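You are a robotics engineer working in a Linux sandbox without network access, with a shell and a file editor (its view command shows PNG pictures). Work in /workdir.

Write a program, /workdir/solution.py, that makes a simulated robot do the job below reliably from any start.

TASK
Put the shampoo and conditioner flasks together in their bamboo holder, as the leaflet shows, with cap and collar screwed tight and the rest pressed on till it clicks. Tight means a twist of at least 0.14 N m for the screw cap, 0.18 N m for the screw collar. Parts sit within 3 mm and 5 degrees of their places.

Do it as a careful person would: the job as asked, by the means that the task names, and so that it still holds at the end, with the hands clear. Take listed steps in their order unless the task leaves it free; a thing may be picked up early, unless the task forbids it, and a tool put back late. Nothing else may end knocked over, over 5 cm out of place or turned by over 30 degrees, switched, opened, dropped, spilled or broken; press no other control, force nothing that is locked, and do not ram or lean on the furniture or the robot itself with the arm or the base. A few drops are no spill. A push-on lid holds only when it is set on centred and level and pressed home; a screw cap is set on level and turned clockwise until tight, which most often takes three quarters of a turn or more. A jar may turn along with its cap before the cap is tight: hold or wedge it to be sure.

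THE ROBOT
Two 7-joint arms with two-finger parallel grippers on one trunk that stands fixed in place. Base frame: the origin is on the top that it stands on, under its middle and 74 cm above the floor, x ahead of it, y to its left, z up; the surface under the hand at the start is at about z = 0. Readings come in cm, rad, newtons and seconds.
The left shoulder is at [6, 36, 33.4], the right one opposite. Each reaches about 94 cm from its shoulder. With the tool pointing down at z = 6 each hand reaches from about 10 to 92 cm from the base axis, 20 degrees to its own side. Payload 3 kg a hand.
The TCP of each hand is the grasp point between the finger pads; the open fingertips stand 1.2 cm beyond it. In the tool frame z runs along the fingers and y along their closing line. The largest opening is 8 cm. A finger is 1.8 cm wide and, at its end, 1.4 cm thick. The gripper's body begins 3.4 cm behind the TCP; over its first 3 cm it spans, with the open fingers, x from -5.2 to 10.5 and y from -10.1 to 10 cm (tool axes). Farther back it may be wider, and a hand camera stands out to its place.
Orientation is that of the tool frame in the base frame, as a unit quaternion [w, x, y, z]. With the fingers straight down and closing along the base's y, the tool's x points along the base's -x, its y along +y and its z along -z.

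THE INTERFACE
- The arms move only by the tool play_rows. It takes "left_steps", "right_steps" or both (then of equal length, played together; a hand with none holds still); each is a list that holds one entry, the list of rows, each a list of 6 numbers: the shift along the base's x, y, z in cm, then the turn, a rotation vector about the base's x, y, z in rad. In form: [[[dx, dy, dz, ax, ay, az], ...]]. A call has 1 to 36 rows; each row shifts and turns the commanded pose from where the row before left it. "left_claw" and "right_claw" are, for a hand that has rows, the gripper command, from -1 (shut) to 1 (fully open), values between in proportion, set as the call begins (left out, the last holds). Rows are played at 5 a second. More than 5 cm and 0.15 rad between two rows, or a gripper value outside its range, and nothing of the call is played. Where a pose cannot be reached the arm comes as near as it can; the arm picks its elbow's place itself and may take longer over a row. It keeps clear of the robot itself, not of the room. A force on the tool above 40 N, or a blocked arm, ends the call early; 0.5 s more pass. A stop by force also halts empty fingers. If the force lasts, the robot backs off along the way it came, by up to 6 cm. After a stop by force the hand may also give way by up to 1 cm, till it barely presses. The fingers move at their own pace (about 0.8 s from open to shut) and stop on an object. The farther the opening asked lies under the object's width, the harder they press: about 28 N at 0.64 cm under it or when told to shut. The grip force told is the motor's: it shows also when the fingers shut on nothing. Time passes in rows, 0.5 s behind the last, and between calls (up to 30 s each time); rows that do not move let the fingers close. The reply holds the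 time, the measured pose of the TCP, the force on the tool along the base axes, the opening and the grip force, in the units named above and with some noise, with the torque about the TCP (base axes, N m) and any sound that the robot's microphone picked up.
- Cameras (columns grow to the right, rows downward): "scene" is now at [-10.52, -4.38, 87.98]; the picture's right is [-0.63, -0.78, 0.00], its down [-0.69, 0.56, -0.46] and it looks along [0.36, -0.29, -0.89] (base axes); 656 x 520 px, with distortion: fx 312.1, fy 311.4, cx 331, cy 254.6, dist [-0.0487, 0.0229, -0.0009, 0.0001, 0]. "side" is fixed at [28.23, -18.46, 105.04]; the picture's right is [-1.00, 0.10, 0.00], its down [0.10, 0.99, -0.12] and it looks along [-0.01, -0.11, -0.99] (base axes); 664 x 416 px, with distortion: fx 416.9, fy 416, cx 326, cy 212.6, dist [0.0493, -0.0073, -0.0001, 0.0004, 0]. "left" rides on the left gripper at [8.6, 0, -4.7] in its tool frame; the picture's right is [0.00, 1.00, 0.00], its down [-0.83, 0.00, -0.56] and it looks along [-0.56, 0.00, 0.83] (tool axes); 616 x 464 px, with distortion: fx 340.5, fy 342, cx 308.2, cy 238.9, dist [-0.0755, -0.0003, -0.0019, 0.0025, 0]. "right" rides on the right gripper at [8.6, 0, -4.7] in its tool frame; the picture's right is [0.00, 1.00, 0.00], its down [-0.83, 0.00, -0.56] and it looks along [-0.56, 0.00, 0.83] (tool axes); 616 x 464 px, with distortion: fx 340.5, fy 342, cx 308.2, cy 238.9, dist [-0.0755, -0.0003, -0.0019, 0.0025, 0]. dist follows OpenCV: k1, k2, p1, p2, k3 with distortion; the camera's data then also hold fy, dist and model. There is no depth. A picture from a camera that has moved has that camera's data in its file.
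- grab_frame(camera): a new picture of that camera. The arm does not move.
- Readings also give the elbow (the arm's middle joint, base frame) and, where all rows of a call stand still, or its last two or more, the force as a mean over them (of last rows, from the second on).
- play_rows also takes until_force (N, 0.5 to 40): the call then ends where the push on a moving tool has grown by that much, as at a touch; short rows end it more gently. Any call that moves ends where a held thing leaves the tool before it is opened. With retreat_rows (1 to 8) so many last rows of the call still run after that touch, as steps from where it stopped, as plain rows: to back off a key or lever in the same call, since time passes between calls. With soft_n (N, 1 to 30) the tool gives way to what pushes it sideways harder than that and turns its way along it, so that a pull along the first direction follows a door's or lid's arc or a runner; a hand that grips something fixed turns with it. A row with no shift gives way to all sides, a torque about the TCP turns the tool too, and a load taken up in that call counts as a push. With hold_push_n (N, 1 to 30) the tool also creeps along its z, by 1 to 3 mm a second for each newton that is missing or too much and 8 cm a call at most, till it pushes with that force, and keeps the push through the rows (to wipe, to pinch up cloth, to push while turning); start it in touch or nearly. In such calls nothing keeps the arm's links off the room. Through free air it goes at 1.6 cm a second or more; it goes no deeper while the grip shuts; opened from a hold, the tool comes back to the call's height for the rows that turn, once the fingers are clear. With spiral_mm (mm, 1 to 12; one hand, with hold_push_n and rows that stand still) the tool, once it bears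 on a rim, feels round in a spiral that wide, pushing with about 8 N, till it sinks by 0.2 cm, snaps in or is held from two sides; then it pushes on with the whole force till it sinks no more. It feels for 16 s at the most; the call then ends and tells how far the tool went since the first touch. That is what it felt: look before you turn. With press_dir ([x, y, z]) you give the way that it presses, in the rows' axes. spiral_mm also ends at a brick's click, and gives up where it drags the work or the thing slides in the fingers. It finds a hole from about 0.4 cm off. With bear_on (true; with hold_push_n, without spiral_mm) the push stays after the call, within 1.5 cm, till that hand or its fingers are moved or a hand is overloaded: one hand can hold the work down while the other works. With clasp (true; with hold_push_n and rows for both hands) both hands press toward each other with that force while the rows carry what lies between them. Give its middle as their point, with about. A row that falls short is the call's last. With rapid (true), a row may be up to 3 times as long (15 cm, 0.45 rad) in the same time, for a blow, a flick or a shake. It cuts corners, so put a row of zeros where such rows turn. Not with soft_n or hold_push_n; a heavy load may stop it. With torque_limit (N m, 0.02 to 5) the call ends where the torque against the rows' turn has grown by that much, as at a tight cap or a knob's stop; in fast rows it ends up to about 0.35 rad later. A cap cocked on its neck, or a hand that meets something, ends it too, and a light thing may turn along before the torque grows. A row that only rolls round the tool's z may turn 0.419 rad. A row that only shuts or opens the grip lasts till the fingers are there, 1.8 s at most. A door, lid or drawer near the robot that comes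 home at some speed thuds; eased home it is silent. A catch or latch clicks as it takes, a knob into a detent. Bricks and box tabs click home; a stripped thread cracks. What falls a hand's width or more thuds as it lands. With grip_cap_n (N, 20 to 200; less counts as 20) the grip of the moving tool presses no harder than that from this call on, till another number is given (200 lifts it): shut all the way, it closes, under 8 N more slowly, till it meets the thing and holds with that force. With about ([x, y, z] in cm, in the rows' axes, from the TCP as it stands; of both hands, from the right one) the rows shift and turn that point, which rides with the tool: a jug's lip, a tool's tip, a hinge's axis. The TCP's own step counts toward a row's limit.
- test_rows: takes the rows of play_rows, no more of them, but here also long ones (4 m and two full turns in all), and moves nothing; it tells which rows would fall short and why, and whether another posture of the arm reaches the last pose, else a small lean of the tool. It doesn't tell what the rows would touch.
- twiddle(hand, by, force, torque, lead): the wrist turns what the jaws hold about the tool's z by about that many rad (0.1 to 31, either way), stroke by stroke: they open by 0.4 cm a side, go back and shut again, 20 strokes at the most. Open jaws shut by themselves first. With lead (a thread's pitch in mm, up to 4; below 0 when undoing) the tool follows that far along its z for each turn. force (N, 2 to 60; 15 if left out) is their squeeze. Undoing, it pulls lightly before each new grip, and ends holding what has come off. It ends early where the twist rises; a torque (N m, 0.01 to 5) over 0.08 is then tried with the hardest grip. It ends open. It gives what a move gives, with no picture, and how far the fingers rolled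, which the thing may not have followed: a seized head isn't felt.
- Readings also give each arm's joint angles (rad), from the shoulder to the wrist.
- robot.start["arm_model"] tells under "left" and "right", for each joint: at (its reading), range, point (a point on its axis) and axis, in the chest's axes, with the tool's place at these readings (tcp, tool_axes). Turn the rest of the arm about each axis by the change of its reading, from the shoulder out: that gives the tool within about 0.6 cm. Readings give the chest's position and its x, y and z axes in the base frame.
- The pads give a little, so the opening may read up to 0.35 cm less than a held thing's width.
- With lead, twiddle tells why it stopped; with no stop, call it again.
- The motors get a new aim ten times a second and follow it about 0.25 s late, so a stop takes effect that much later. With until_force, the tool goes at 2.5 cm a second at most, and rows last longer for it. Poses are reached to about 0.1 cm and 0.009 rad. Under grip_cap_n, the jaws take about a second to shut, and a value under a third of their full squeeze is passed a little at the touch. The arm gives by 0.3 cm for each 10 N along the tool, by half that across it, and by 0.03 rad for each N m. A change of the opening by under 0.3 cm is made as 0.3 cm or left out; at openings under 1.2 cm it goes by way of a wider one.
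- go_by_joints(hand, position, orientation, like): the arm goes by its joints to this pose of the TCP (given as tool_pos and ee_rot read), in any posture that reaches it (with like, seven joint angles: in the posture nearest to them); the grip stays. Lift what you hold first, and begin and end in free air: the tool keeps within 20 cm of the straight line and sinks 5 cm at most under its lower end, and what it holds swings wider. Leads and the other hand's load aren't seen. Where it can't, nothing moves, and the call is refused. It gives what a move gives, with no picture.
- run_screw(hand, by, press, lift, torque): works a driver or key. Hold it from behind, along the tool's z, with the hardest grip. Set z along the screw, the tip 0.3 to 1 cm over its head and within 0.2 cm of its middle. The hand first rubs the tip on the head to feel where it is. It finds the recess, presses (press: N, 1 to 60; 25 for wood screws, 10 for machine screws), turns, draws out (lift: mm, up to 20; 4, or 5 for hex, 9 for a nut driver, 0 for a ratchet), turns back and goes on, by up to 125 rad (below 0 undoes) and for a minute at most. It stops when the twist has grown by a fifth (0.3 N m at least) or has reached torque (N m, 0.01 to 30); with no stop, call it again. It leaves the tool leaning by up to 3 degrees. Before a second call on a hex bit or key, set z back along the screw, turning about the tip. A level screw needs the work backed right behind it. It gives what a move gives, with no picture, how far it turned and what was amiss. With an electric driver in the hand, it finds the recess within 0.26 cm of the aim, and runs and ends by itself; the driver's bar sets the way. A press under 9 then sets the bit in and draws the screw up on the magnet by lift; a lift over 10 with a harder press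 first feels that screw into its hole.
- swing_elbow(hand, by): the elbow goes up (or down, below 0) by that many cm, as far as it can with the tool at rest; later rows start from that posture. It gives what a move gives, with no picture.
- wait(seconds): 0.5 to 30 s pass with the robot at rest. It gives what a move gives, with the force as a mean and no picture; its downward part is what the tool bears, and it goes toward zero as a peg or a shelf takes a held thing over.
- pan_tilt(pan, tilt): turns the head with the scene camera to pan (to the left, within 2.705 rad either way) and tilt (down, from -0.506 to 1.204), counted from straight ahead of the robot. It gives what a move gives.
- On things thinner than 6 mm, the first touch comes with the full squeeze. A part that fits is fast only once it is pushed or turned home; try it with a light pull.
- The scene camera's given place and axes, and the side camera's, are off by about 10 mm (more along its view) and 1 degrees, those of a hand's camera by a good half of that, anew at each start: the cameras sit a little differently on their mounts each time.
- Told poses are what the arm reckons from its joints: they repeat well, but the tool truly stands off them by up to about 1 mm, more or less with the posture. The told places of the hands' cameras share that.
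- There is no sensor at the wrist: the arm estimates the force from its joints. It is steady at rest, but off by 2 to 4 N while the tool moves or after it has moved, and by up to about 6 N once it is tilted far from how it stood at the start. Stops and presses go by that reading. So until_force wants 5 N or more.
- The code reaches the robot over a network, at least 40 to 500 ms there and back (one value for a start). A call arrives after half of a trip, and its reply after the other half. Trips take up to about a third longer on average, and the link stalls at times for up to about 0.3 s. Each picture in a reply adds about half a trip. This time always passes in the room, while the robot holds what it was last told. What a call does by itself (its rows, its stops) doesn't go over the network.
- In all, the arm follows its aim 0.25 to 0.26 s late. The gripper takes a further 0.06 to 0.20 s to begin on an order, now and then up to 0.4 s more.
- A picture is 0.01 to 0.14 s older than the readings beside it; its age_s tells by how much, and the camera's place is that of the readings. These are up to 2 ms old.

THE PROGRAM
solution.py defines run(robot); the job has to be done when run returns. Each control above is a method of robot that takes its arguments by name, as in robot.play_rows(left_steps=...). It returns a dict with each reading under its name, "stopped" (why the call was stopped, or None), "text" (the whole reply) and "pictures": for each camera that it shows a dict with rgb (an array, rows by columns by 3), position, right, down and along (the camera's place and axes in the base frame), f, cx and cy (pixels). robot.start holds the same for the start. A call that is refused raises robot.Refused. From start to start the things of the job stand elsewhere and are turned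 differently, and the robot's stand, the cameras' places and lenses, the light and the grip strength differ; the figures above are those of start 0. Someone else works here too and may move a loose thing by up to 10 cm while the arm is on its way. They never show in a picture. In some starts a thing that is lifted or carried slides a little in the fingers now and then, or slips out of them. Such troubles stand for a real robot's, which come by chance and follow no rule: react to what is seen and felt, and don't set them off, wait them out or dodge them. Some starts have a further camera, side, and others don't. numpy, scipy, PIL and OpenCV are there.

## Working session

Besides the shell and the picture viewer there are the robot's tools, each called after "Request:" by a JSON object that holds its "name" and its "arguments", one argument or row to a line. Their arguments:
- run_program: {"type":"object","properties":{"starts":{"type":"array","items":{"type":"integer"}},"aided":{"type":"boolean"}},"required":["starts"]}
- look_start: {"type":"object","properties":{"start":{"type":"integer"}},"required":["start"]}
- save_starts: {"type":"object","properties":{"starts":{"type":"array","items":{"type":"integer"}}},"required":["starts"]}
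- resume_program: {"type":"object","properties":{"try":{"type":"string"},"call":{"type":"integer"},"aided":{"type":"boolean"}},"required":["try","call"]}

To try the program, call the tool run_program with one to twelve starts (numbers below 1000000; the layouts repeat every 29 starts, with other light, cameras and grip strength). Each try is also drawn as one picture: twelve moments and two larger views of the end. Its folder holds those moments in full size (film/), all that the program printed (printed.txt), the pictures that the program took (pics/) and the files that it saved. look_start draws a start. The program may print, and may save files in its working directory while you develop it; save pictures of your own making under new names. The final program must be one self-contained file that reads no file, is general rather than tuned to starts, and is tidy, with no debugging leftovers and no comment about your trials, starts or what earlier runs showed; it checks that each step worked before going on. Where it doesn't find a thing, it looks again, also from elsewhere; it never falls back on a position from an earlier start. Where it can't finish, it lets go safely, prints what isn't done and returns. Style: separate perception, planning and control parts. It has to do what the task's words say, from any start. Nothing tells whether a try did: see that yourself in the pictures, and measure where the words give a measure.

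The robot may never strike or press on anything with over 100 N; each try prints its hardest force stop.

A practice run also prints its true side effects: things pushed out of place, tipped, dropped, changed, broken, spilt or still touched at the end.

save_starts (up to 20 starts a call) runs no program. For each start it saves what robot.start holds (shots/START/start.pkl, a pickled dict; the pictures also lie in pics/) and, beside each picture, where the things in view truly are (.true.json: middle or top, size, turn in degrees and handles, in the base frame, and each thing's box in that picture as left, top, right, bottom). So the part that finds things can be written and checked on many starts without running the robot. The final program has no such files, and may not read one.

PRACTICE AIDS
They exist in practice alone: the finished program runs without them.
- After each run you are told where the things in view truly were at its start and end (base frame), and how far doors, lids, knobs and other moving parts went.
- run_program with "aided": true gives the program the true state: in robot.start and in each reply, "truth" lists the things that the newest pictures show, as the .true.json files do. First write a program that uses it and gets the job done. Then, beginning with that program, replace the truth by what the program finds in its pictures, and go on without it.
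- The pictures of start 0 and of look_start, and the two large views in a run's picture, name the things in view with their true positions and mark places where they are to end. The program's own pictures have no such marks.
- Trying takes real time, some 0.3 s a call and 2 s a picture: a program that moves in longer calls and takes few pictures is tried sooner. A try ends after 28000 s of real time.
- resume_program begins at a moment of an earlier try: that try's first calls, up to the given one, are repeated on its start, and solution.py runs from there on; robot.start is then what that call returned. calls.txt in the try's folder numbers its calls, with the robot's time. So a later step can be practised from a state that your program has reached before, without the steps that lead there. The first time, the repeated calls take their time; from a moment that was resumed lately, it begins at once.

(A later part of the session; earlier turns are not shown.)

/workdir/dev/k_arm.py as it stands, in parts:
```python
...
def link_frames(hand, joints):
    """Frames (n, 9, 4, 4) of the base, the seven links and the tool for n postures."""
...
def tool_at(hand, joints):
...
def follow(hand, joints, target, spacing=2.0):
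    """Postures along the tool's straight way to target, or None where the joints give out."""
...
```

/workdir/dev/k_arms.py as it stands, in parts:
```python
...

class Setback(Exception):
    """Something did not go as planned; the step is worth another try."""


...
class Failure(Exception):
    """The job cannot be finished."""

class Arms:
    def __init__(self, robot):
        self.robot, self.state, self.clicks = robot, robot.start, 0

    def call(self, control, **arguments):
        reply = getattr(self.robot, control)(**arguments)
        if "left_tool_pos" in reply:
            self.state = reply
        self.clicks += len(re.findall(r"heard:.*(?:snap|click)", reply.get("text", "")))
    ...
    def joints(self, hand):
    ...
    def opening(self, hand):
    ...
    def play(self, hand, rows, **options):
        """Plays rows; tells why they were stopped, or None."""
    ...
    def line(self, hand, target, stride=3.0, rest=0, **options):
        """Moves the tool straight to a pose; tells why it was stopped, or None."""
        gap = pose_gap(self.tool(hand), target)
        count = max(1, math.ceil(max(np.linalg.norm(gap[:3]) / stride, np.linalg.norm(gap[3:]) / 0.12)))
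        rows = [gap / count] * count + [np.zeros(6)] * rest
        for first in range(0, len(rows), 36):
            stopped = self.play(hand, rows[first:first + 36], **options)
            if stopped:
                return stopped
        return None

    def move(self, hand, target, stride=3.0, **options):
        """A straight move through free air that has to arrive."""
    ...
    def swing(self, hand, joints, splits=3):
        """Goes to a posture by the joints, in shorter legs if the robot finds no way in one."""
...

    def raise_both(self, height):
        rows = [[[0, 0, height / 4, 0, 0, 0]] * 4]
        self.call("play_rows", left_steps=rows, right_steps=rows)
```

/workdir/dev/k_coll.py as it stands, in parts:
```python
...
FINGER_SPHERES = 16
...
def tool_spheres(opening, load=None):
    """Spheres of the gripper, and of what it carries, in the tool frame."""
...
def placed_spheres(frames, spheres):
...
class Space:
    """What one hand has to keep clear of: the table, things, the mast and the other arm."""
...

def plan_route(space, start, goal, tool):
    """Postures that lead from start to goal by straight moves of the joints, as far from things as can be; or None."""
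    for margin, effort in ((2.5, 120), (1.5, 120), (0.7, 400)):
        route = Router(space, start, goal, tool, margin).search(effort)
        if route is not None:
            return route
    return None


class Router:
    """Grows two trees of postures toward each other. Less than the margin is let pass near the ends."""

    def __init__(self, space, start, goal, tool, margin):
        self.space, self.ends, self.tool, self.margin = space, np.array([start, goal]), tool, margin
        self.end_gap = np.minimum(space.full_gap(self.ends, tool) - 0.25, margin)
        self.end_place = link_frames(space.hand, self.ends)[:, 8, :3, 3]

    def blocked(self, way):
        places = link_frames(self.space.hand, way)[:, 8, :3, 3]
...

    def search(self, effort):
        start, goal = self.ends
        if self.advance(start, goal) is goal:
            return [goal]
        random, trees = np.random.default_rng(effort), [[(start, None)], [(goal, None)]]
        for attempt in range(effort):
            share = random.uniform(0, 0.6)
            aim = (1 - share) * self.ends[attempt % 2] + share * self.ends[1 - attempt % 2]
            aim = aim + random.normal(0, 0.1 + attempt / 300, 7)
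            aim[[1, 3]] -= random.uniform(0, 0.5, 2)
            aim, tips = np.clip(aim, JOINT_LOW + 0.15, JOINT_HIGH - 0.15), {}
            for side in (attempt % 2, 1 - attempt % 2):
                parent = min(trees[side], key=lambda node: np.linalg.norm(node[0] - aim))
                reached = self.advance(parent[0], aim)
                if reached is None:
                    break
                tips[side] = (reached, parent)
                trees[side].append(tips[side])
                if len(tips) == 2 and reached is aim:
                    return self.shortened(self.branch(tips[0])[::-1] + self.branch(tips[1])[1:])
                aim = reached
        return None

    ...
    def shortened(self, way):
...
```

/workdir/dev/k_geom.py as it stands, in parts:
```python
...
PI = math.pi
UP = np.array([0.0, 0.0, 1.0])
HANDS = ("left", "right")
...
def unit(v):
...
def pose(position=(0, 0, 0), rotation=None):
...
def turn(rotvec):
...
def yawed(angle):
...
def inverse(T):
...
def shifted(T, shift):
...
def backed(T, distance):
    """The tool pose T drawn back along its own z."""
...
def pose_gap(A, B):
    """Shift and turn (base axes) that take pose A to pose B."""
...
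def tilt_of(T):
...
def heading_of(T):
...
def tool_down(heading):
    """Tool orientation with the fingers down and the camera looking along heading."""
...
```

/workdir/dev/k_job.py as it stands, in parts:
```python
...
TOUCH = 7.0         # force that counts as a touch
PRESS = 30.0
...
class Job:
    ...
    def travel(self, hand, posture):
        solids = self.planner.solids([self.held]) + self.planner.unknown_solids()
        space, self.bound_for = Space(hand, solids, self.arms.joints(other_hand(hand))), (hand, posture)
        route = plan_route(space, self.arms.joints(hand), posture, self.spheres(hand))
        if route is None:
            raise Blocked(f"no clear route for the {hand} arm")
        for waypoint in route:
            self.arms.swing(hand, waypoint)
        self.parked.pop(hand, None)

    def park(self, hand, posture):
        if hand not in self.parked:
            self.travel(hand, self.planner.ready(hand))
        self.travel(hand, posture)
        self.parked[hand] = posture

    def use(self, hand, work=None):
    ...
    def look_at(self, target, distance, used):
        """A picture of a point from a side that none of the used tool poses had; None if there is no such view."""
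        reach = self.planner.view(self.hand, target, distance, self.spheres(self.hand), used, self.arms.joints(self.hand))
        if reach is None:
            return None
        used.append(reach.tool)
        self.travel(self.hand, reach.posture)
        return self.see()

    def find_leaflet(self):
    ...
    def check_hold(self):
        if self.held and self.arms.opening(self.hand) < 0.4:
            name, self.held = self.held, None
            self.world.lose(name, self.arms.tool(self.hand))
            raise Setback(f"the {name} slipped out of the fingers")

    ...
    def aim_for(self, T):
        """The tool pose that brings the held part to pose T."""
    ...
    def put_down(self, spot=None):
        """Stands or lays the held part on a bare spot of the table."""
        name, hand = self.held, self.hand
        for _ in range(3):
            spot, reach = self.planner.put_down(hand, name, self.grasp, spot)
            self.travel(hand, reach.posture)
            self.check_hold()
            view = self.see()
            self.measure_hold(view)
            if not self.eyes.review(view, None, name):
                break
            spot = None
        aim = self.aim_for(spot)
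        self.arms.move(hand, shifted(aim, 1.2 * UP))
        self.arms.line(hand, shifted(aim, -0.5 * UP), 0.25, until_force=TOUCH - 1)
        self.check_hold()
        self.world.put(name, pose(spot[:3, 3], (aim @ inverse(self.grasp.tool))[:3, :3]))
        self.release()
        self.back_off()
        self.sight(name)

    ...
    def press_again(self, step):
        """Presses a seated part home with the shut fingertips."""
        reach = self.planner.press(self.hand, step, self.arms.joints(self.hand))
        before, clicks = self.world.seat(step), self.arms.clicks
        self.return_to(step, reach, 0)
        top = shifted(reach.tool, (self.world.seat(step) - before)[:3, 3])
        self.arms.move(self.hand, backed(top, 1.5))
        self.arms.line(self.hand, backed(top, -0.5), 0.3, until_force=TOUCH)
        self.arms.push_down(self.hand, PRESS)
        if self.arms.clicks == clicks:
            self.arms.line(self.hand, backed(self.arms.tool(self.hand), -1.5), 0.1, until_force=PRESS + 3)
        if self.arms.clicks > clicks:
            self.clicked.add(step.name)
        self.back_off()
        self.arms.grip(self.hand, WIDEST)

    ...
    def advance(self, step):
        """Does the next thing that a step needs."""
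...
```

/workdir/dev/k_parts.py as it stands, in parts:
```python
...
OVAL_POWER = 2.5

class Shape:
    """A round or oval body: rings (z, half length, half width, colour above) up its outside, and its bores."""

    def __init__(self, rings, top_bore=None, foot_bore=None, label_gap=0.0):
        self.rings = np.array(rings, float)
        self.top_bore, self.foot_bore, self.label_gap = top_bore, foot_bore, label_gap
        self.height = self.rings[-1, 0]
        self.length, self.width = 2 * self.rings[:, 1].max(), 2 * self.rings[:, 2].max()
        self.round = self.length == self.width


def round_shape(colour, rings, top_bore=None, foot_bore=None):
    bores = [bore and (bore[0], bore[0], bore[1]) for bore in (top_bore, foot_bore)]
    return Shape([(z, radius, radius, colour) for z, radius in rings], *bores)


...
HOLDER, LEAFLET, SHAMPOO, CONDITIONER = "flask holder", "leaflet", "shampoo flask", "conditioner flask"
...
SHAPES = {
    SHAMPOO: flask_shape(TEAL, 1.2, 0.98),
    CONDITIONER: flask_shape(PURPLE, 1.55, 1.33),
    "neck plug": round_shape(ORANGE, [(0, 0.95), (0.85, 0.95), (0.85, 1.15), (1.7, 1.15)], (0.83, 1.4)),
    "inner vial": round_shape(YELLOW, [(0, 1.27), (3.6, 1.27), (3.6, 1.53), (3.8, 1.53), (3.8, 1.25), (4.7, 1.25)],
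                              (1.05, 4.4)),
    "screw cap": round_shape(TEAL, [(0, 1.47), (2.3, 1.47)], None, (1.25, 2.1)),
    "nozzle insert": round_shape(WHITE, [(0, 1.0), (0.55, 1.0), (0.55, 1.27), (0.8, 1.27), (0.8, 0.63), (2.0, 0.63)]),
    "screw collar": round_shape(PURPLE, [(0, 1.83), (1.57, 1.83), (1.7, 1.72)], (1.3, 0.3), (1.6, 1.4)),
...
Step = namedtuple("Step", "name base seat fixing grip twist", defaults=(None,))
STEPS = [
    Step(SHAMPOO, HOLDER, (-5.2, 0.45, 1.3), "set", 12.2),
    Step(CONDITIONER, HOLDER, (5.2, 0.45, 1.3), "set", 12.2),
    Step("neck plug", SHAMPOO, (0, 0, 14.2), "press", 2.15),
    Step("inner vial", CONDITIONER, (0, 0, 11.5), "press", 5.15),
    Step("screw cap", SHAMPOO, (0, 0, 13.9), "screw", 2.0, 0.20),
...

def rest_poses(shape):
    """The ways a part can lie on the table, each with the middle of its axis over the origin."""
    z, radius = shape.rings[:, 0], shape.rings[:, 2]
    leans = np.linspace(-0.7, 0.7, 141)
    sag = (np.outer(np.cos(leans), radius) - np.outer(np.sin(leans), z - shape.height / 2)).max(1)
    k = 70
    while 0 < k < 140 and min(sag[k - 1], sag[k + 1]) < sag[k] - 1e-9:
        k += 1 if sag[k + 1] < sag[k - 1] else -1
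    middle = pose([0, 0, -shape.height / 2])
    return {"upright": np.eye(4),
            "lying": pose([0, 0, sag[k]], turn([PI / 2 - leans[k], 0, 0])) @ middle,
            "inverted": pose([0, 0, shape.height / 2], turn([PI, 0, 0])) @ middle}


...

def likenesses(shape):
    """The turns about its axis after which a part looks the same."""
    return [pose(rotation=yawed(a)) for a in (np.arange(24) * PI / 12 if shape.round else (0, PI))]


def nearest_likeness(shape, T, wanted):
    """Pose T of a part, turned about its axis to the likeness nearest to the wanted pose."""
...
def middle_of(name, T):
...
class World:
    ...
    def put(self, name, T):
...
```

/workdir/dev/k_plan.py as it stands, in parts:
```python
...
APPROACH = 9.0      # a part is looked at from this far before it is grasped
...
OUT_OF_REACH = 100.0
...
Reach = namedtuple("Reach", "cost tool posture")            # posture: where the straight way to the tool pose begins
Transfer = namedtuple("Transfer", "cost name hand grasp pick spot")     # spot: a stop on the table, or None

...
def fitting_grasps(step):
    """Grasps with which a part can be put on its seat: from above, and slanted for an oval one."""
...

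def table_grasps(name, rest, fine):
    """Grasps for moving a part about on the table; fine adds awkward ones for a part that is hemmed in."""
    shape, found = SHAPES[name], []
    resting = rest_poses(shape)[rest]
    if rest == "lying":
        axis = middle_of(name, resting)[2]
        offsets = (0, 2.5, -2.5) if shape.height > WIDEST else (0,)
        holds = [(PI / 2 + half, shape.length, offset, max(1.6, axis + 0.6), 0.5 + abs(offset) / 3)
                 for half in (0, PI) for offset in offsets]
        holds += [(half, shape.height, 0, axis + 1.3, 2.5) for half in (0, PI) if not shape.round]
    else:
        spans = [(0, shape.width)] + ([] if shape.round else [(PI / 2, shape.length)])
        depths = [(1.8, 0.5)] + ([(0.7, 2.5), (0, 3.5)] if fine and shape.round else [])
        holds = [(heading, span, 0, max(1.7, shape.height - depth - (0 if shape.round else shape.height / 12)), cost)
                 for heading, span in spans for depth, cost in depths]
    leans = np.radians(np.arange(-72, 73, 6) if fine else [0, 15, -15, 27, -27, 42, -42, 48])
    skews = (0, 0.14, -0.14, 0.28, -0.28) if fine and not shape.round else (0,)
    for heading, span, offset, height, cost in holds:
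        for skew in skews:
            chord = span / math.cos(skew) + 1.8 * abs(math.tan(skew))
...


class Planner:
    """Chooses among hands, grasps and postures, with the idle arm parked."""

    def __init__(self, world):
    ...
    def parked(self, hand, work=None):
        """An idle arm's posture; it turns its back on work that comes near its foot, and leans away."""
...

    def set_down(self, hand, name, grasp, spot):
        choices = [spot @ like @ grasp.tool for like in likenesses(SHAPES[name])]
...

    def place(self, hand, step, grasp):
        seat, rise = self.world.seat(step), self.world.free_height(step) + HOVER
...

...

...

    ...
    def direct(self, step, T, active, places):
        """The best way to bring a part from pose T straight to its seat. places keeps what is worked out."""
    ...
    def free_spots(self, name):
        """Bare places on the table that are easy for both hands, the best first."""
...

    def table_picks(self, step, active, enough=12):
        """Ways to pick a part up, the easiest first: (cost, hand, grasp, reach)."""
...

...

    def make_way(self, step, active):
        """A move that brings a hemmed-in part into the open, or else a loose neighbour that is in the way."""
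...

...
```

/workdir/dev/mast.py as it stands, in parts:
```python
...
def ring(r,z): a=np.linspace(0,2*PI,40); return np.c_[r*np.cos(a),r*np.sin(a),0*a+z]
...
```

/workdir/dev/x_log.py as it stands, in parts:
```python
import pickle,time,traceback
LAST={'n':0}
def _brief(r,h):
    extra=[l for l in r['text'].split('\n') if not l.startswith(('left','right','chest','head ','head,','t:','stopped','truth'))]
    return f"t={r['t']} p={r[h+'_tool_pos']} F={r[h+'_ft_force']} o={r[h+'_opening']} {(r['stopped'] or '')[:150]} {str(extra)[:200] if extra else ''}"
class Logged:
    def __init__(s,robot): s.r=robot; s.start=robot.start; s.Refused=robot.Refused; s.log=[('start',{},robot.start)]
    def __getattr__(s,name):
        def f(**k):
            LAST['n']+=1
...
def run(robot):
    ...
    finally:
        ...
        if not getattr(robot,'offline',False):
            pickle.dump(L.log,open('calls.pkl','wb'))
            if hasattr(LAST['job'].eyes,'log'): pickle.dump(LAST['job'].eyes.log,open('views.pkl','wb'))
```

View /workdir/runs/013_start0/film.png

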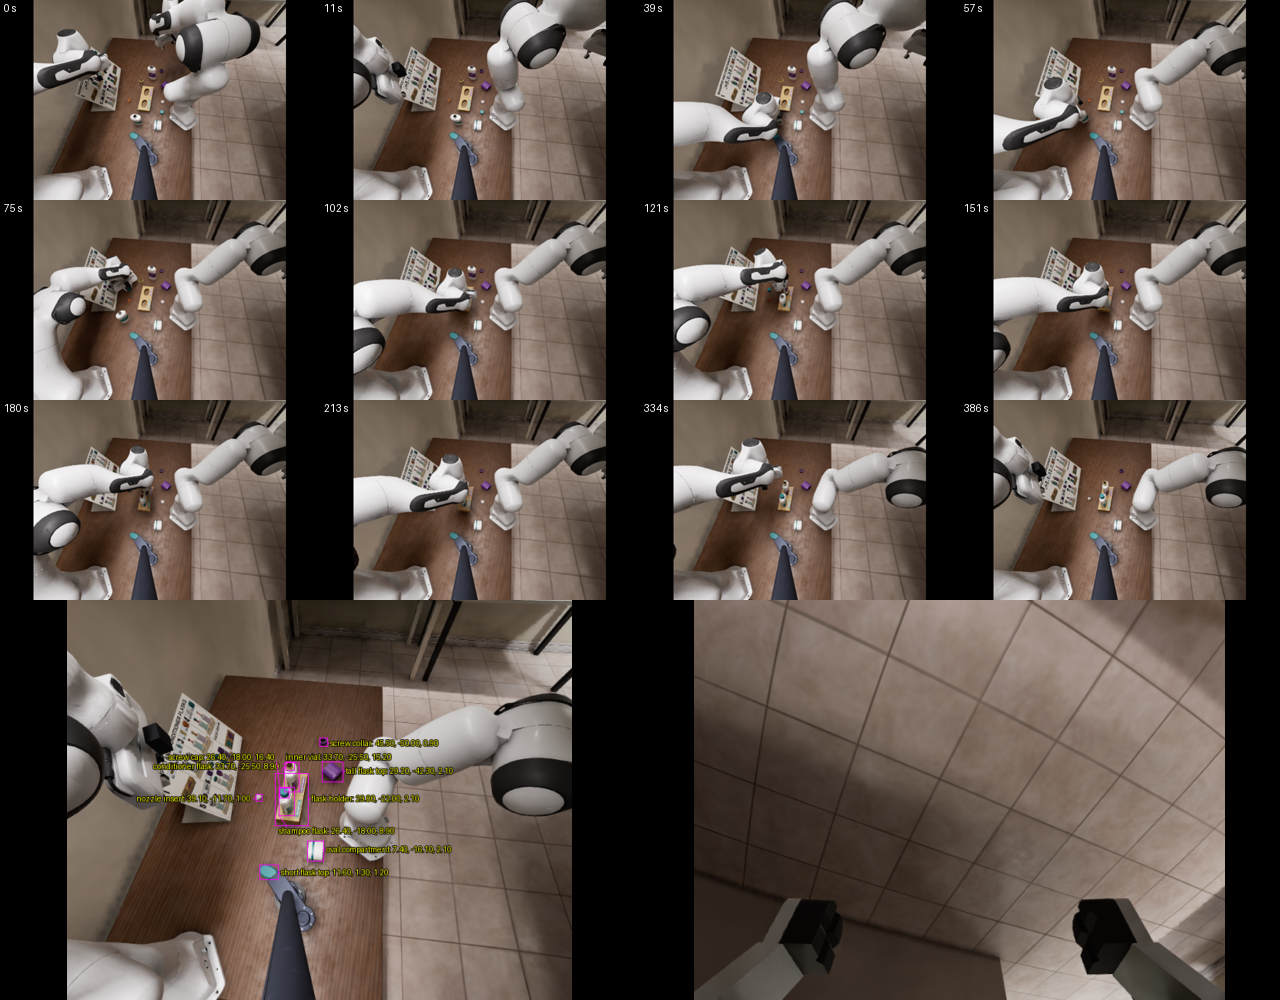

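```bash
cd /workdir && ls -la runs/012_start8 | head -12; cat runs/013_start0/pics/179_left.json; ls runs/013_start0/pics | grep png | tr '\n' ' '; cat dev/mont.py; cat dev/ba.py | head -40
```

```text
total 1436
drwxr-xr-x  4 agent agent    4096 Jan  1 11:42 .
drwxr-xr-x 13 agent agent    4096 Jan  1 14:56 ..
-rw-r--r--  1 agent agent    6398 Jan  1  1970 calls.txt
drwxr-xr-x  2 agent agent    4096 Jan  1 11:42 film
-rw-r--r--  1 agent agent 1209682 Jan  1  1970 film.png
drwxr-xr-x  2 agent agent    4096 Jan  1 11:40 pics
-rw-r--r--  1 agent agent       0 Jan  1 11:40 printed.txt
-rw-r--r--  1 agent agent  186048 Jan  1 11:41 probe.json
-rw-r--r--  1 agent agent   42594 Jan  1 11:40 solution.py
000_left.png 000_right.png 000_scene.png 000_side.png 002_scene.png 007_scene.png 009_left.png 012_left.png 015_left.png 017_left.png 021_left.png 025_left.png 031_left.png 037_left.png 042_left.png 046_left.png 054_left.png 060_left.png 064_left.png 068_left.png 074_left.png 080_left.png 084_left.png 087_left.png 093_left.png 099_left.png 103_left.png 107_left.png 115_left.png 123_left.png 128_left.png 131_left.png 138_left.png 147_left.png 150_left.png 158_left.png 161_left.png 165_left.png 172_left.png 182_left.png 187_left.png 190_left.png 198_left.png 203_left.png 207_left.png 210_left.png 216_left.png 220_left.png 223_left.png 229_left.png 235_left.png 239_left.png 243_left.png 248_left.png 253_left.png import sys,cv2,numpy as np
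def mont(files,out,cols=3,scale=1.0):
    ims=[cv2.imread(f) if isinstance(f,str) else f for f in files]
    h,w=max(i.shape[0] for i in ims),max(i.shape[1] for i in ims)
    o=[]
    for f,i in zip(files,ims):
        c=np.zeros((h,w,3),np.uint8); c[:i.shape[0],:i.shape[1]]=i
        if isinstance(f,str): cv2.putText(c,f.split('/')[-3][:11]+' '+f.split('/')[-1][:-4],(4,16),0,.55,(0,255,255),1)
        o.append(c)
    while len(o)%cols: o.append(np.zeros_like(o[0]))
    m=np.vstack([np.hstack(o[k:k+cols]) for k in range(0,len(o),cols)])
    cv2.imwrite(out,cv2.resize(m,None,fx=scale,fy=scale,interpolation=cv2.INTER_AREA))
if __name__=='__main__': mont(sys.argv[4:],sys.argv[1],int(sys.argv[2]),float(sys.argv[3]))
import sys,glob,json,itertools
exec(open('dev/k_geom.py').read())
def load(f):
    j=json.load(open(f[:-4]+'.json')); j['rgb']=cv2.imread(f)[...,::-1].copy()
    R=np.array([j['right'],j['down'],j['along']]).T; u,_,v=np.linalg.svd(R)
    j['T']=pose(j['position'],u@v); j['K']=np.array([[j['f'],0,j['cx']],[0,j['fy'],j['cy']],[0,0,1]]); j['D']=np.array(j['dist'],float)
    return j
def calib(P):
    sift=cv2.SIFT_create(3000,contrastThreshold=0.015); F=[]
    for p in P:
        m=np.full(p['rgb'].shape[:2],255,np.uint8); m[335:,:190]=0; m[335:,425:]=0
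        k,d=sift.detectAndCompute(cv2.cvtColor(p['rgb'],cv2.COLOR_RGB2GRAY),m)
        x=cv2.undistortPoints(np.array([a.pt for a in k])[:,None]-0.25,p['K'],p['D'])[:,0]; F.append((unit(np.c_[x,np.ones(len(x))]),d))
    M=[]
    for i,j in itertools.combinations(range(len(P)),2):
        if np.linalg.norm(P[i]['T'][:3,3]-P[j]['T'][:3,3])<4: continue
        mm=[a for a,b in cv2.BFMatcher().knnMatch(F[i][1],F[j][1],k=2) if a.distance<0.7*b.distance]
        if len(mm)>=5: M.append((i,j,F[i][0][[a.queryIdx for a in mm]],F[j][0][[a.trainIdx for a in mm]]))
    def res(x):
        D=pose(x[:3],turn(x[3:6])); out=[]
        for i,j,a,b in M:
            A,B=P[i]['T']@D,P[j]['T']@D; ra,rb=a@A[:3,:3].T,b@B[:3,:3].T; t=unit(B[:3,3]-A[:3,3])
            out.append((np.cross(ra,rb)@t)/np.sqrt((np.cross(ra,t)**2).sum(1)+(np.cross(rb,t)**2).sum(1))*340)
        return np.concatenate(out)
    x=np.zeros(6)
    for s in (8,3,1,0.5): x=least_squares(res,x,loss='cauchy',f_scale=s).x
    r=res(x); print(len(r),(abs(r)<1.5).sum(),np.median(abs(r[abs(r)<3])),x)
    return pose(x[:3],turn(x[3:6]))
if __name__=='__main__':
    P=[load(f) for f in sorted(glob.glob(sys.argv[1]+'/pics/*_right.png'))[1:25]]
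    np.save('/tmp/D0.npy',calib(P)); calib(P[:12]); calib(P[12:])
    calib([load(f) for f in sorted(glob.glob('runs/004_start0/pics/*_right.png'))[1:]]+P)cat: runs/013_start0/pics/179_left.json: No such file or directory
```

```bash
cd /workdir && P=runs/013_start0/pics; python3 dev/mont.py /tmp/m1.png 3 0.8 $P/207_left.png $P/210_left.png $P/216_left.png $P/220_left.png $P/223_left.png $P/229_left.png; cat $P/210_left.json
```

```text
{"position": [42.29, -3.58, 6.78], "right": [0.9658, -0.2592, 0.0035], "down": [-0.2159, -0.7971, 0.5638], "along": [-0.1434, -0.5453, -0.8258], "f": 340.5, "cx": 308.2, "cy": 238.9, "fy": 342.0, "dist": [-0.0755, -0.0003, -0.0019, 0.0025, 0], "model": "radial", "age_s": 0.024}
```

View /tmp/m1.png

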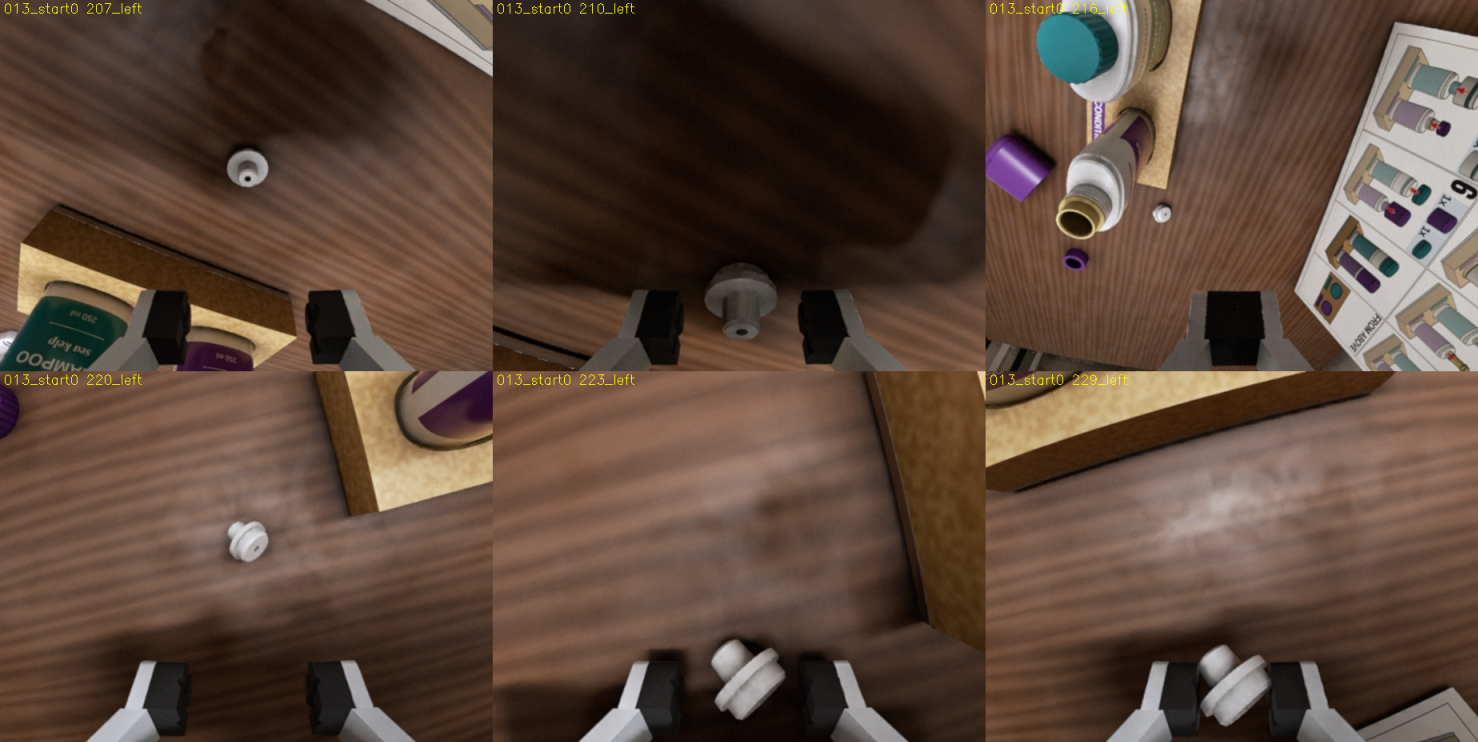

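```bash
cd /workdir && python3 - <<'EOF'
s=open('dev/k_parts.py').read()
old=s[s.index("class Shape:"):s.index("def round_shape")]
new='''Rest = namedtuple("Rest", "tilt least most pose")     # a part that leans by least to most settles in this pose


class Shape:
    """A round or oval body: rings (z, half length, half width, colour above) up its outside, and its bores."""

    def __init__(self, rings, top_bore=None, foot_bore=None, label_gap=0.0):
        self.rings = np.array(rings, float)
        self.top_bore, self.foot_bore, self.label_gap = top_bore, foot_bore, label_gap
        self.height = self.rings[-1, 0]
        self.length, self.width = 2 * self.rings[:, 1].max(), 2 * self.rings[:, 2].max()
        self.round = self.length == self.width
        self.hull = np.vstack([ring_points(*ring[:3], np.arange(24) * PI / 12) for ring in self.rings])
        self.rests = self.find_rests()

    def find_rests(self):
        """The ways the body can stand or lie on the table, from upright to upside down."""
        z, a, b = self.rings[:, :3].T
        bulk = np.diff(z) * (a[1:] + a[:-1]) * (b[1:] + b[:-1])
        weight = bulk @ (z[1:] + z[:-1]) / 2 / bulk.sum()
        tilts = np.radians(np.arange(181))
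        level = (np.outer(np.sin(tilts), b) + np.outer(np.cos(tilts), weight - z)).max(1)
        crests = [0] + [k for k in range(1, 180) if level[k] == level[max(0, k - 8):k + 9].max()] + [180]
        rests = []
        for first, last in zip(crests, crests[1:]):
            tilt = tilts[first + level[first:last + 1].argmin()]
            rests.append(Rest(tilt, tilts[first], tilts[last], self.grounded(turn([tilt, 0, 0]))))
        return rests

    def grounded(self, R):
        """The pose, turned by R, in which the body touches the table with its middle over the origin."""
        return pose([*(-R[:2, 2] * self.height / 2), -(self.hull @ R[2]).min()], R)

    def rest_for(self, T):
        return next(rest for rest in self.rests if tilt_of(T) <= rest.most)


def ring_points(z, a, b, angles):
    """Points on a circle, or on an oval that is a little fuller than an ellipse."""
    power = 2 if a == b else OVAL_POWER
    c, s = np.cos(angles), np.sin(angles)
    scale = (np.abs(c) ** power + np.abs(s) ** power) ** (-1 / power)
    return np.c_[a * c * scale, b * s * scale, np.full(len(angles), z)]


'''
s=s.replace(old,new)
old=s[s.index("def rest_poses"):s.index("def likenesses")]
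s=s.replace(old,'')
s=s.replace("(0.8, 0.63), (2.0, 0.63)]","(0.8, 0.65), (2.0, 0.5)]")
s=s.replace('Step("inner vial", CONDITIONER, (0, 0, 11.5), "press", 5.15)','Step("inner vial", CONDITIONER, (0, 0, 11.5), "sink", 5.15)')
open('dev/k_parts.py','w').write(s)
EOF
MODS="geom parts" python3 - <<'EOF'
exec(open('/workdir/dev/lib.py').read())
for n,sh in SHAPES.items(): print(n,[tuple(np.degrees(r[:3]).round().astype(int).tolist()) for r in sh.rests])
EOF
grep -h -i "test_rows\|would fall\|fall short" runs/*/printed.txt | head -5 | cut -c1-400
```

```text
shampoo flask [(0, 0, 13), (89, 13, 171), (180, 171, 180)]
conditioner flask [(0, 0, 13), (89, 13, 169), (180, 169, 180)]
neck plug [(0, 0, 46), (77, 46, 124), (180, 124, 180)]
inner vial [(0, 0, 28), (86, 28, 152), (180, 152, 180)]
screw cap [(0, 0, 52), (90, 52, 128), (180, 128, 180)]
nozzle insert [(0, 0, 54), (64, 54, 82), (123, 82, 159), (180, 159, 180)]
screw collar [(0, 0, 65), (90, 65, 112), (180, 112, 180)]
oval compartment [(0, 0, 40), (90, 40, 144), (180, 144, 180)]
tall flask top [(0, 0, 33), (90, 33, 147), (180, 147, 180)]
short flask top [(0, 0, 61), (90, 61, 119), (180, 119, 180)]
down x=8 mygap [-2.9] right hand would fall short: row 1 (row 1: the arm would meet the robot's body; short by 1.3 cm and 0.07 rad; no clear posture reaches the last pose from here; it does with the tool turned by [-0.192, 0.192, 0.0] rad about the base axes)
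down x=5 mygap [-4.6] right hand would fall short: row 1 (row 1: the arm would meet the robot's body; short by 4.1 cm and 0.192 rad; no clear posture reaches the last pose from here)
foot y=22 mygap [2.6] right hand would fall short: row 1 (row 1: the arm would meet the robot's body; short by 0.9 cm and 0.0 rad; no clear posture reaches the last pose from here; it does with the tool turned by [0.192, 0.192, 0.0] rad about the base axes)
foot y=24 mygap [1.] right hand would fall short: row 1 (row 1: the arm would meet the robot's body; short by 3.4 cm and 0.035 rad; no clear posture reaches the last pose from here; it does with the tool turned by [0.367, 0.367, 0.0] rad about the base axes)
foot y=26 mygap [-0.5] right hand would fall short: row 1 (row 1: the arm would meet the other arm; short by 5.6 cm and 0.052 rad; no clear posture reaches the last pose from here)
```

```bash
cd /workdir && python3 - <<'EOF'
s=open('dev/k_parts.py').read()
s=s.replace('"sink", 5.15','"press", 5.15')
open('dev/k_parts.py','w').write(s)

s=open('dev/k_plan.py').read()
s=s.replace('''Transfer = namedtuple(''','''Landing = namedtuple("Landing", "cost tool pose")           # the tool as a part touches down, and the part as it settles
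Transfer = namedtuple(''')
old=s[s.index("def table_grasps"):s.index("    leans = np.radians(np.arange(-72")]
new='''def table_grasps(name, rest, fine):
    """Grasps for moving a part about on the table; fine adds awkward ones for a part that is hemmed in."""
    shape, found, resting = SHAPES[name], [], rest.pose
    if 0 < rest.tilt < PI:
        axis = middle_of(name, resting)[2]
        holds = [(PI / 2 + half, shape.length, share * shape.height, max(1.6, axis + 0.6), 0.5 + 4 * abs(share))
                 for half in (0, PI) for share in (0, 0.18, -0.18)]
        holds += [(half, shape.height, 0, axis + 1.3, 2.5) for half in (0, PI) if not shape.round]
    else:
        spans = [(0, shape.width)] + ([] if shape.round else [(PI / 2, shape.length)])
        depths = [(1.8, 0.5)] + ([(0.7, 2.5), (0, 3.5)] if fine and shape.round else [])
        holds = [(heading, span, 0, max(1.7, shape.height - depth - (0 if shape.round else shape.height / 12)), cost)
                 for heading, span in spans for depth, cost in depths]
'''
s=s.replace(old,new)
s=s.replace('''class Planner:''','''def landings(name, grasp):
    """The ways to set a held part down at the origin. It may touch down askew, so long as it then falls into a rest."""
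    shape, spheres, best = SHAPES[name], tool_spheres(grasp.opening), {}
    leans = np.radians(np.arange(-48, 89))
    for lean, R in zip(leans, turn(np.outer(leans, [0, 1, 0])) @ tool_down(0) @ grasp.tool[:3, :3].T):
        part = shape.grounded(R)
        rest = shape.rest_for(part)
        side = unit(R[2, :2]) if shape.round else np.array([0, math.copysign(1, R[2, 1])])
        up = R @ np.r_[math.sin(rest.tilt) * side, math.cos(rest.tilt)]
        fall = math.acos(min(1, up[2]))
        share = fall / max(0.1, rest.most - rest.tilt if tilt_of(part) > rest.tilt else rest.tilt - rest.least)
        cost = 4 * share + 2 * fall + 0.1 * abs(lean)
        if share < (0.85 if shape.round else 0.4) and (rest.tilt not in best or cost < best[rest.tilt].cost):
            tool = part @ grasp.tool
            if Space.gap(placed_spheres(tool, spheres), spheres[:, 3], [], FINGER_SPHERES) > 0.4:
                best[rest.tilt] = Landing(cost, tool, shape.grounded(turn(fall * unit(np.cross(up, UP))) @ R))
    return list(best.values())


def touch_down(name, grasp, tool, spot):
    """The tool's and the part's pose of a planned landing, made good for how the part is really held."""
    for landing in landings(name, grasp):
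        if abs(tilt_of(landing.pose) - tilt_of(spot)) < 0.1:
            place = pose(middle_of(name, spot) * [1, 1, 0], yawed(math.atan2(-tool[0, 1], tool[1, 1])))
            return place @ landing.tool, place @ landing.pose
    return tool, spot


class Planner:''')
old=s[s.index("    def set_down"):s.index("    def place(")]
s=s.replace(old,'')
old=s[s.index("    def table_picks"):s.index("    def make_way")]
new='''    def table_picks(self, step, active, enough=12, drawback=lambda grasp: 0):
        """Ways to pick a part up, the best first: (cost, hand, grasp, reach). drawback adds to a grasp's cost."""
        name, T, picks = step.name, self.world.poses[step.name], []
        for fine in (False, True):
            grasps = table_grasps(name, SHAPES[name].rest_for(T), fine) + ([] if fine else fitting_grasps(step))
            for cost, grasp in sorted(((grasp.cost + drawback(grasp), grasp) for grasp in grasps), key=lambda entry: entry[0]):
                for hand in HANDS:
                    pick = self.pick(hand, name, grasp, T) if len(picks) < enough and cost < OUT_OF_REACH else None
                    if pick is not None:
                        picks.append((cost + pick.cost + (0 if hand == active else 1.2), hand, grasp, pick))
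            if picks:
                break
            enough = min(enough, 4)
        return sorted(picks, key=lambda entry: entry[0])

    def ways_down(self, hand, name, grasp, landing, points):
        """The ways to land a held part at some points, the easiest first: (reach, pose of the part)."""
        space, spheres, found = self.space(hand, [name]), tool_spheres(grasp.opening), []
        distinct = 12 if abs(landing.pose[2, 2]) < 0.99 else 1 if SHAPES[name].round else 6
        for point in points:
            for first in range(distinct):
                choices = [pose(point, yawed(k * PI / 6)) @ landing.tool for k in range(first, 12, distinct)]
                reach = self.reach(space, choices, spheres, lambda tool: [shifted(tool, 6 * UP), backed(tool, APPROACH)])
                if reach is not None:
                    found.append((reach, reach.tool @ inverse(landing.tool) @ landing.pose))
        return sorted(found, key=lambda way: way[0].cost)

    def put_down(self, hand, name, grasp, spot=None):
        """The reach for setting a held part down, and its pose then: as like the given one as can be."""
        def unlikeness(way):
            return 0 if spot is None else np.linalg.norm(pose_gap(spot, nearest_likeness(SHAPES[name], way[1], spot))[3:])

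        tilt = 0 if spot is None else tilt_of(spot)
        options = sorted(landings(name, grasp), key=lambda landing: landing.cost + 10 * abs(tilt_of(landing.pose) - tilt))
        for points in ([] if spot is None else [middle_of(name, spot) * [1, 1, 0]], self.free_spots(name)):
            for landing in options:
                ways = self.ways_down(hand, name, grasp, landing, points)
                if ways:
                    return min(ways, key=lambda way: way[0].cost + 20 * unlikeness(way))
        raise Failure(f"there is no place to put the {name} down")

    def relay(self, step, active, places=None):
        """The best way to move a part to a bare spot; given places, to a pose nearer to being fitted."""
        name, shape, now = step.name, SHAPES[step.name], tilt_of(self.world.poses[step.name])
        points, onward, best = self.free_spots(name), {}, None

        def fits(landing):
            return tilt_of(landing.pose) < (0.1 if shape.round else 2)

        def worth(landing):
            tilt = tilt_of(landing.pose)
            if places is None or fits(landing):
                return landing.cost if tilt < now + 0.2 else np.inf
            return landing.cost + 10 + 5 * tilt if tilt < now - 0.2 else np.inf

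        def drawback(grasp):
            return min(map(worth, landings(name, grasp)), default=np.inf)

        for cost, hand, grasp, pick in self.table_picks(step, active, drawback=drawback)[:5]:
            for landing in landings(name, grasp):
                ways = self.ways_down(hand, name, grasp, landing, points) if worth(landing) < np.inf else []
                for rank, (down, spot) in enumerate(ways):
                    total = cost - drawback(grasp) + worth(landing) + down.cost
                    if best is not None and (rank > 2 or total + 1 > best.cost):
                        break
                    if places is not None and fits(landing):
                        key = (hand, *spot[:3, 2:].round(1).ravel(), shape.round or round(heading_of(spot) % PI, 1))
                        if key not in onward:
                            onward[key] = self.direct(step, spot, hand, places)
                        total += onward[key].cost if onward[key] else 30 if now > 2 else np.inf
                    if total < (np.inf if best is None else best.cost):
                        best = Transfer(total, name, hand, grasp, pick, spot)
        return best

'''
s=s.replace(old,new)
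open('dev/k_plan.py','w').write(s)

s=open('dev/k_coll.py').read()
old=s[s.index("def plan_route"):s.index("class Router")]
new='''def plan_route(space, start, goal, tool):
    """Postures that lead from start to goal by straight moves of the joints, well clear of things; or None."""
    wide, fair, narrow = (Router(space, start, goal, tool, margin) for margin in (2.5, 1.5, 0.7))
    return wide.hop() or fair.hop() or wide.search(120) or fair.search(120) or narrow.hop() or narrow.search(400)


'''
s=s.replace(old,new)
s=s.replace('''    def search(self, effort):
        start, goal = self.ends
        if self.advance(start, goal) is goal:
            return [goal]
        random,''','''    def hop(self):
        """The straight way, or one over things: up from the start and down to the goal."""
        start, goal = self.ends
        if self.advance(start, goal) is goal:
            return [goal]
        tools = [tool_at(self.space.hand, end) for end in self.ends]
        for height in max(self.end_place[:, 2]) + np.array([0, 5, 10, 16]):
            rises = [follow(self.space.hand, end, shifted(T, (height - T[2, 3]) * UP), 4) for end, T in zip(self.ends, tools)]
            if all(rise is not None for rise in rises):
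                way = [start, rises[0][-1], rises[1][-1], goal]
                if all(self.advance(a, b) is b for a, b in zip(way, way[1:])):
                    return self.shortened(way)
        return None

    def search(self, effort):
        start, goal = self.ends
        random,''')
s=s.replace('''    """Grows two trees of postures toward each other. Less than the margin is let pass near the ends."""''','''    """Finds ways between two postures that keep a margin; less is let pass near the ends."""''')
s=s.replace('''    def search(self, effort):
        start''','''    def search(self, effort):
        """Grows a tree of postures from either end till they meet."""
        start''')
open('dev/k_coll.py','w').write(s)

s=open('dev/k_arms.py').read()
s=s.replace('''    def raise_both''','''    def glide(self, hand, joints):
        """Goes to a posture as swing does, but slowly, for carrying things."""
        way = np.linspace(self.joints(hand), joints, 101)
        tools = link_frames(hand, way)[:, 8]
        effort = np.linalg.norm(np.diff(tools[:, :3, 3], axis=0), axis=1) / 1.8 + np.abs(way[1] - way[0]).max() / 0.15
        marks = np.searchsorted(np.cumsum(effort), np.arange(1, effort.sum()))
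        marks = [*(marks + 1), 100]
        for first in range(0, len(marks), 10):
            leg = marks[first:first + 10]
            poses = [self.tool(hand), *tools[leg]]
            stopped = self.play(hand, [row for a, b in zip(poses, poses[1:]) for row in rows_between(a, b, 4)][:36])
            if stopped and self.opening(hand) < EMPTY:
                return
            if stopped or np.abs(self.joints(hand) - way[leg[-1]]).max() > (0.15 if leg[-1] == 100 else 0.35):
                self.swing(hand, way[leg[-1]])

    def raise_both''')
s=s.replace('''        gap = pose_gap(self.tool(hand), target)
        count = max(1, math.ceil(max(np.linalg.norm(gap[:3]) / stride, np.linalg.norm(gap[3:]) / 0.12)))
        rows = [gap / count] * count + [np.zeros(6)] * rest
''','''        rows = rows_between(self.tool(hand), target, stride) + [np.zeros(6)] * rest
''')
s=s.replace('''class Setback(Exception):''','''EMPTY = 0.4     # an opening under this holds nothing


class Setback(Exception):''')
s=s.replace('''class Arms:''','''def rows_between(A, B, stride):
    gap = pose_gap(A, B)
    count = max(1, math.ceil(max(np.linalg.norm(gap[:3]) / stride, np.linalg.norm(gap[3:]) / 0.14)))
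    return [gap / count] * count


class Arms:''')
open('dev/k_arms.py','w').write(s)

s=open('dev/k_job.py').read()
s=s.replace('''        for waypoint in route:
            self.arms.swing(hand, waypoint)
        self.parked.pop(hand, None)
''','''        self.parked.pop(hand, None)
        for waypoint in route:
            if self.held and hand == self.hand:
                self.arms.glide(hand, waypoint)
                self.check_hold()
            else:
                self.arms.swing(hand, waypoint)
''')
s=s.replace("self.arms.opening(self.hand) < 0.4","self.arms.opening(self.hand) < EMPTY")
s=s.replace('''            spot, reach = self.planner.put_down(hand, name, self.grasp, spot)
            self.travel(hand, reach.posture)
            self.check_hold()
''','''            reach, landed = self.planner.put_down(hand, name, self.grasp, spot)
            self.travel(hand, reach.posture)
''')
s=s.replace('''        aim = self.aim_for(spot)
        self.arms.move(hand, shifted(aim, 1.2 * UP))
        self.arms.line(hand, shifted(aim, -0.5 * UP), 0.25, until_force=TOUCH - 1)
        self.check_hold()
        self.world.put(name, pose(spot[:3, 3], (aim @ inverse(self.grasp.tool))[:3, :3]))
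''','''        aim, landed = touch_down(name, self.grasp, reach.tool, landed)
        self.arms.move(hand, shifted(aim, 1.2 * UP), 2)
        self.arms.line(hand, shifted(aim, -0.3 * UP), 0.25, until_force=TOUCH - 1)
        self.check_hold()
        self.world.put(name, landed)
''')
s=s.replace('''            self.travel(self.hand, reach.posture)
            self.check_hold()
            for _ in range(3):''','''            self.travel(self.hand, reach.posture)
            for _ in range(3):''')
s=s.replace("0.1, until_force=PRESS + 3)","0.05, until_force=5)").replace("backed(self.arms.tool(self.hand), -1.5)","backed(self.arms.tool(self.hand), -0.5)")
open('dev/k_job.py','w').write(s)

s=open('dev/x_log.py').read()
s=s.replace('''            pickle.dump(L.log,open('calls.pkl','wb'))
            if hasattr(LAST['job'].eyes,'log'): pickle.dump(LAST['job'].eyes.log,open('views.pkl','wb'))''','''            _dump([(n,k,r if isinstance(r,str) else {a:b for a,b in r.items() if a not in('pictures','truth','text','arm_model')}) for n,k,r in L.log],'calls.json')
            _dump(getattr(LAST['job'].eyes,'log',[]),'views.json')''')
s=s.replace("LAST={'n':0}","""LAST={'n':0}
def _dump(o,f):
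    import json
    def enc(x):
        if isinstance(x,np.ndarray): return int(x.sum()) if x.ndim==3 else x.round(4).tolist()
        if isinstance(x,np.generic): return x.item()
        return str(x)
    json.dump(o,open(f,'w'),default=enc)""")
s=s.replace("{(r['stopped'] or '')[:150]}","{re.sub(r' .(left|right) hand.: the force on the tool changed.*',' TOUCH',r['stopped'] or '')[:150]}").replace("'stopped','truth'))]","'stopped','truth','stops so far'))]")
open('dev/x_log.py','w').write(s)
EOF
cat > /tmp/t3.py <<'EOF'
exec(open('/workdir/dev/lib.py').read())
import time
for st in STEPS[1:]:
    sh=SHAPES[st.name]
    for rest in sh.rests[1:]:
        t0=time.time(); out={}
        for fine in (0,1):
          for g in table_grasps(st.name,rest,fine):
            for l in landings(st.name,g):
                k=(fine,round(math.degrees(tilt_of(l.pose))))
                fall=math.degrees(abs(tilt_of(l.tool@inverse(g.tool))-tilt_of(l.pose)))
                if k[1]<math.degrees(rest.tilt)-5 and (k not in out or fall<out[k]): out[k]=round(fall)
        print(st.name,round(math.degrees(rest.tilt)),out,round(time.time()-t0,1))
EOF
OMP_NUM_THREADS=1 python3 /tmp/t3.py
```

```text
conditioner flask 89 {(0, 0): 0, (1, 0): 0} 3.3
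conditioner flask 180 {(0, 89): 0, (1, 89): 0} 1.2
neck plug 77 {(0, 0): 0, (1, 0): 0} 1.8
neck plug 180 {(0, 77): 12, (1, 77): 0} 0.7
inner vial 86 {(0, 0): 0, (1, 0): 0} 1.5
inner vial 180 {(0, 86): 0, (1, 86): 0} 0.6
screw cap 90 {(0, 0): 0, (1, 0): 0} 1.5
screw cap 180 {(0, 90): 0, (1, 90): 0} 0.7
nozzle insert 64 {(0, 0): 0, (1, 0): 0} 1.6
nozzle insert 123 {(0, 64): 0, (0, 0): 27, (1, 64): 0, (1, 0): 3} 1.6
nozzle insert 180 {(0, 123): 0, (1, 123): 0, (1, 64): 0} 0.7
screw collar 90 {(0, 0): 0, (1, 0): 0} 1.5
screw collar 180 {(0, 90): 0, (1, 90): 0} 0.7
oval compartment 90 {(0, 0): 0, (1, 0): 0} 6.3
oval compartment 180 {(0, 90): 0, (1, 90): 0} 1.4
tall flask top 90 {(0, 0): 0, (1, 0): 0} 5.1
tall flask top 180 {(0, 90): 0, (1, 90): 0} 1.4
short flask top 90 {(0, 0): 0, (1, 0): 0} 4.8
short flask top 180 {(0, 90): 0, (1, 90): 0} 1.4
```

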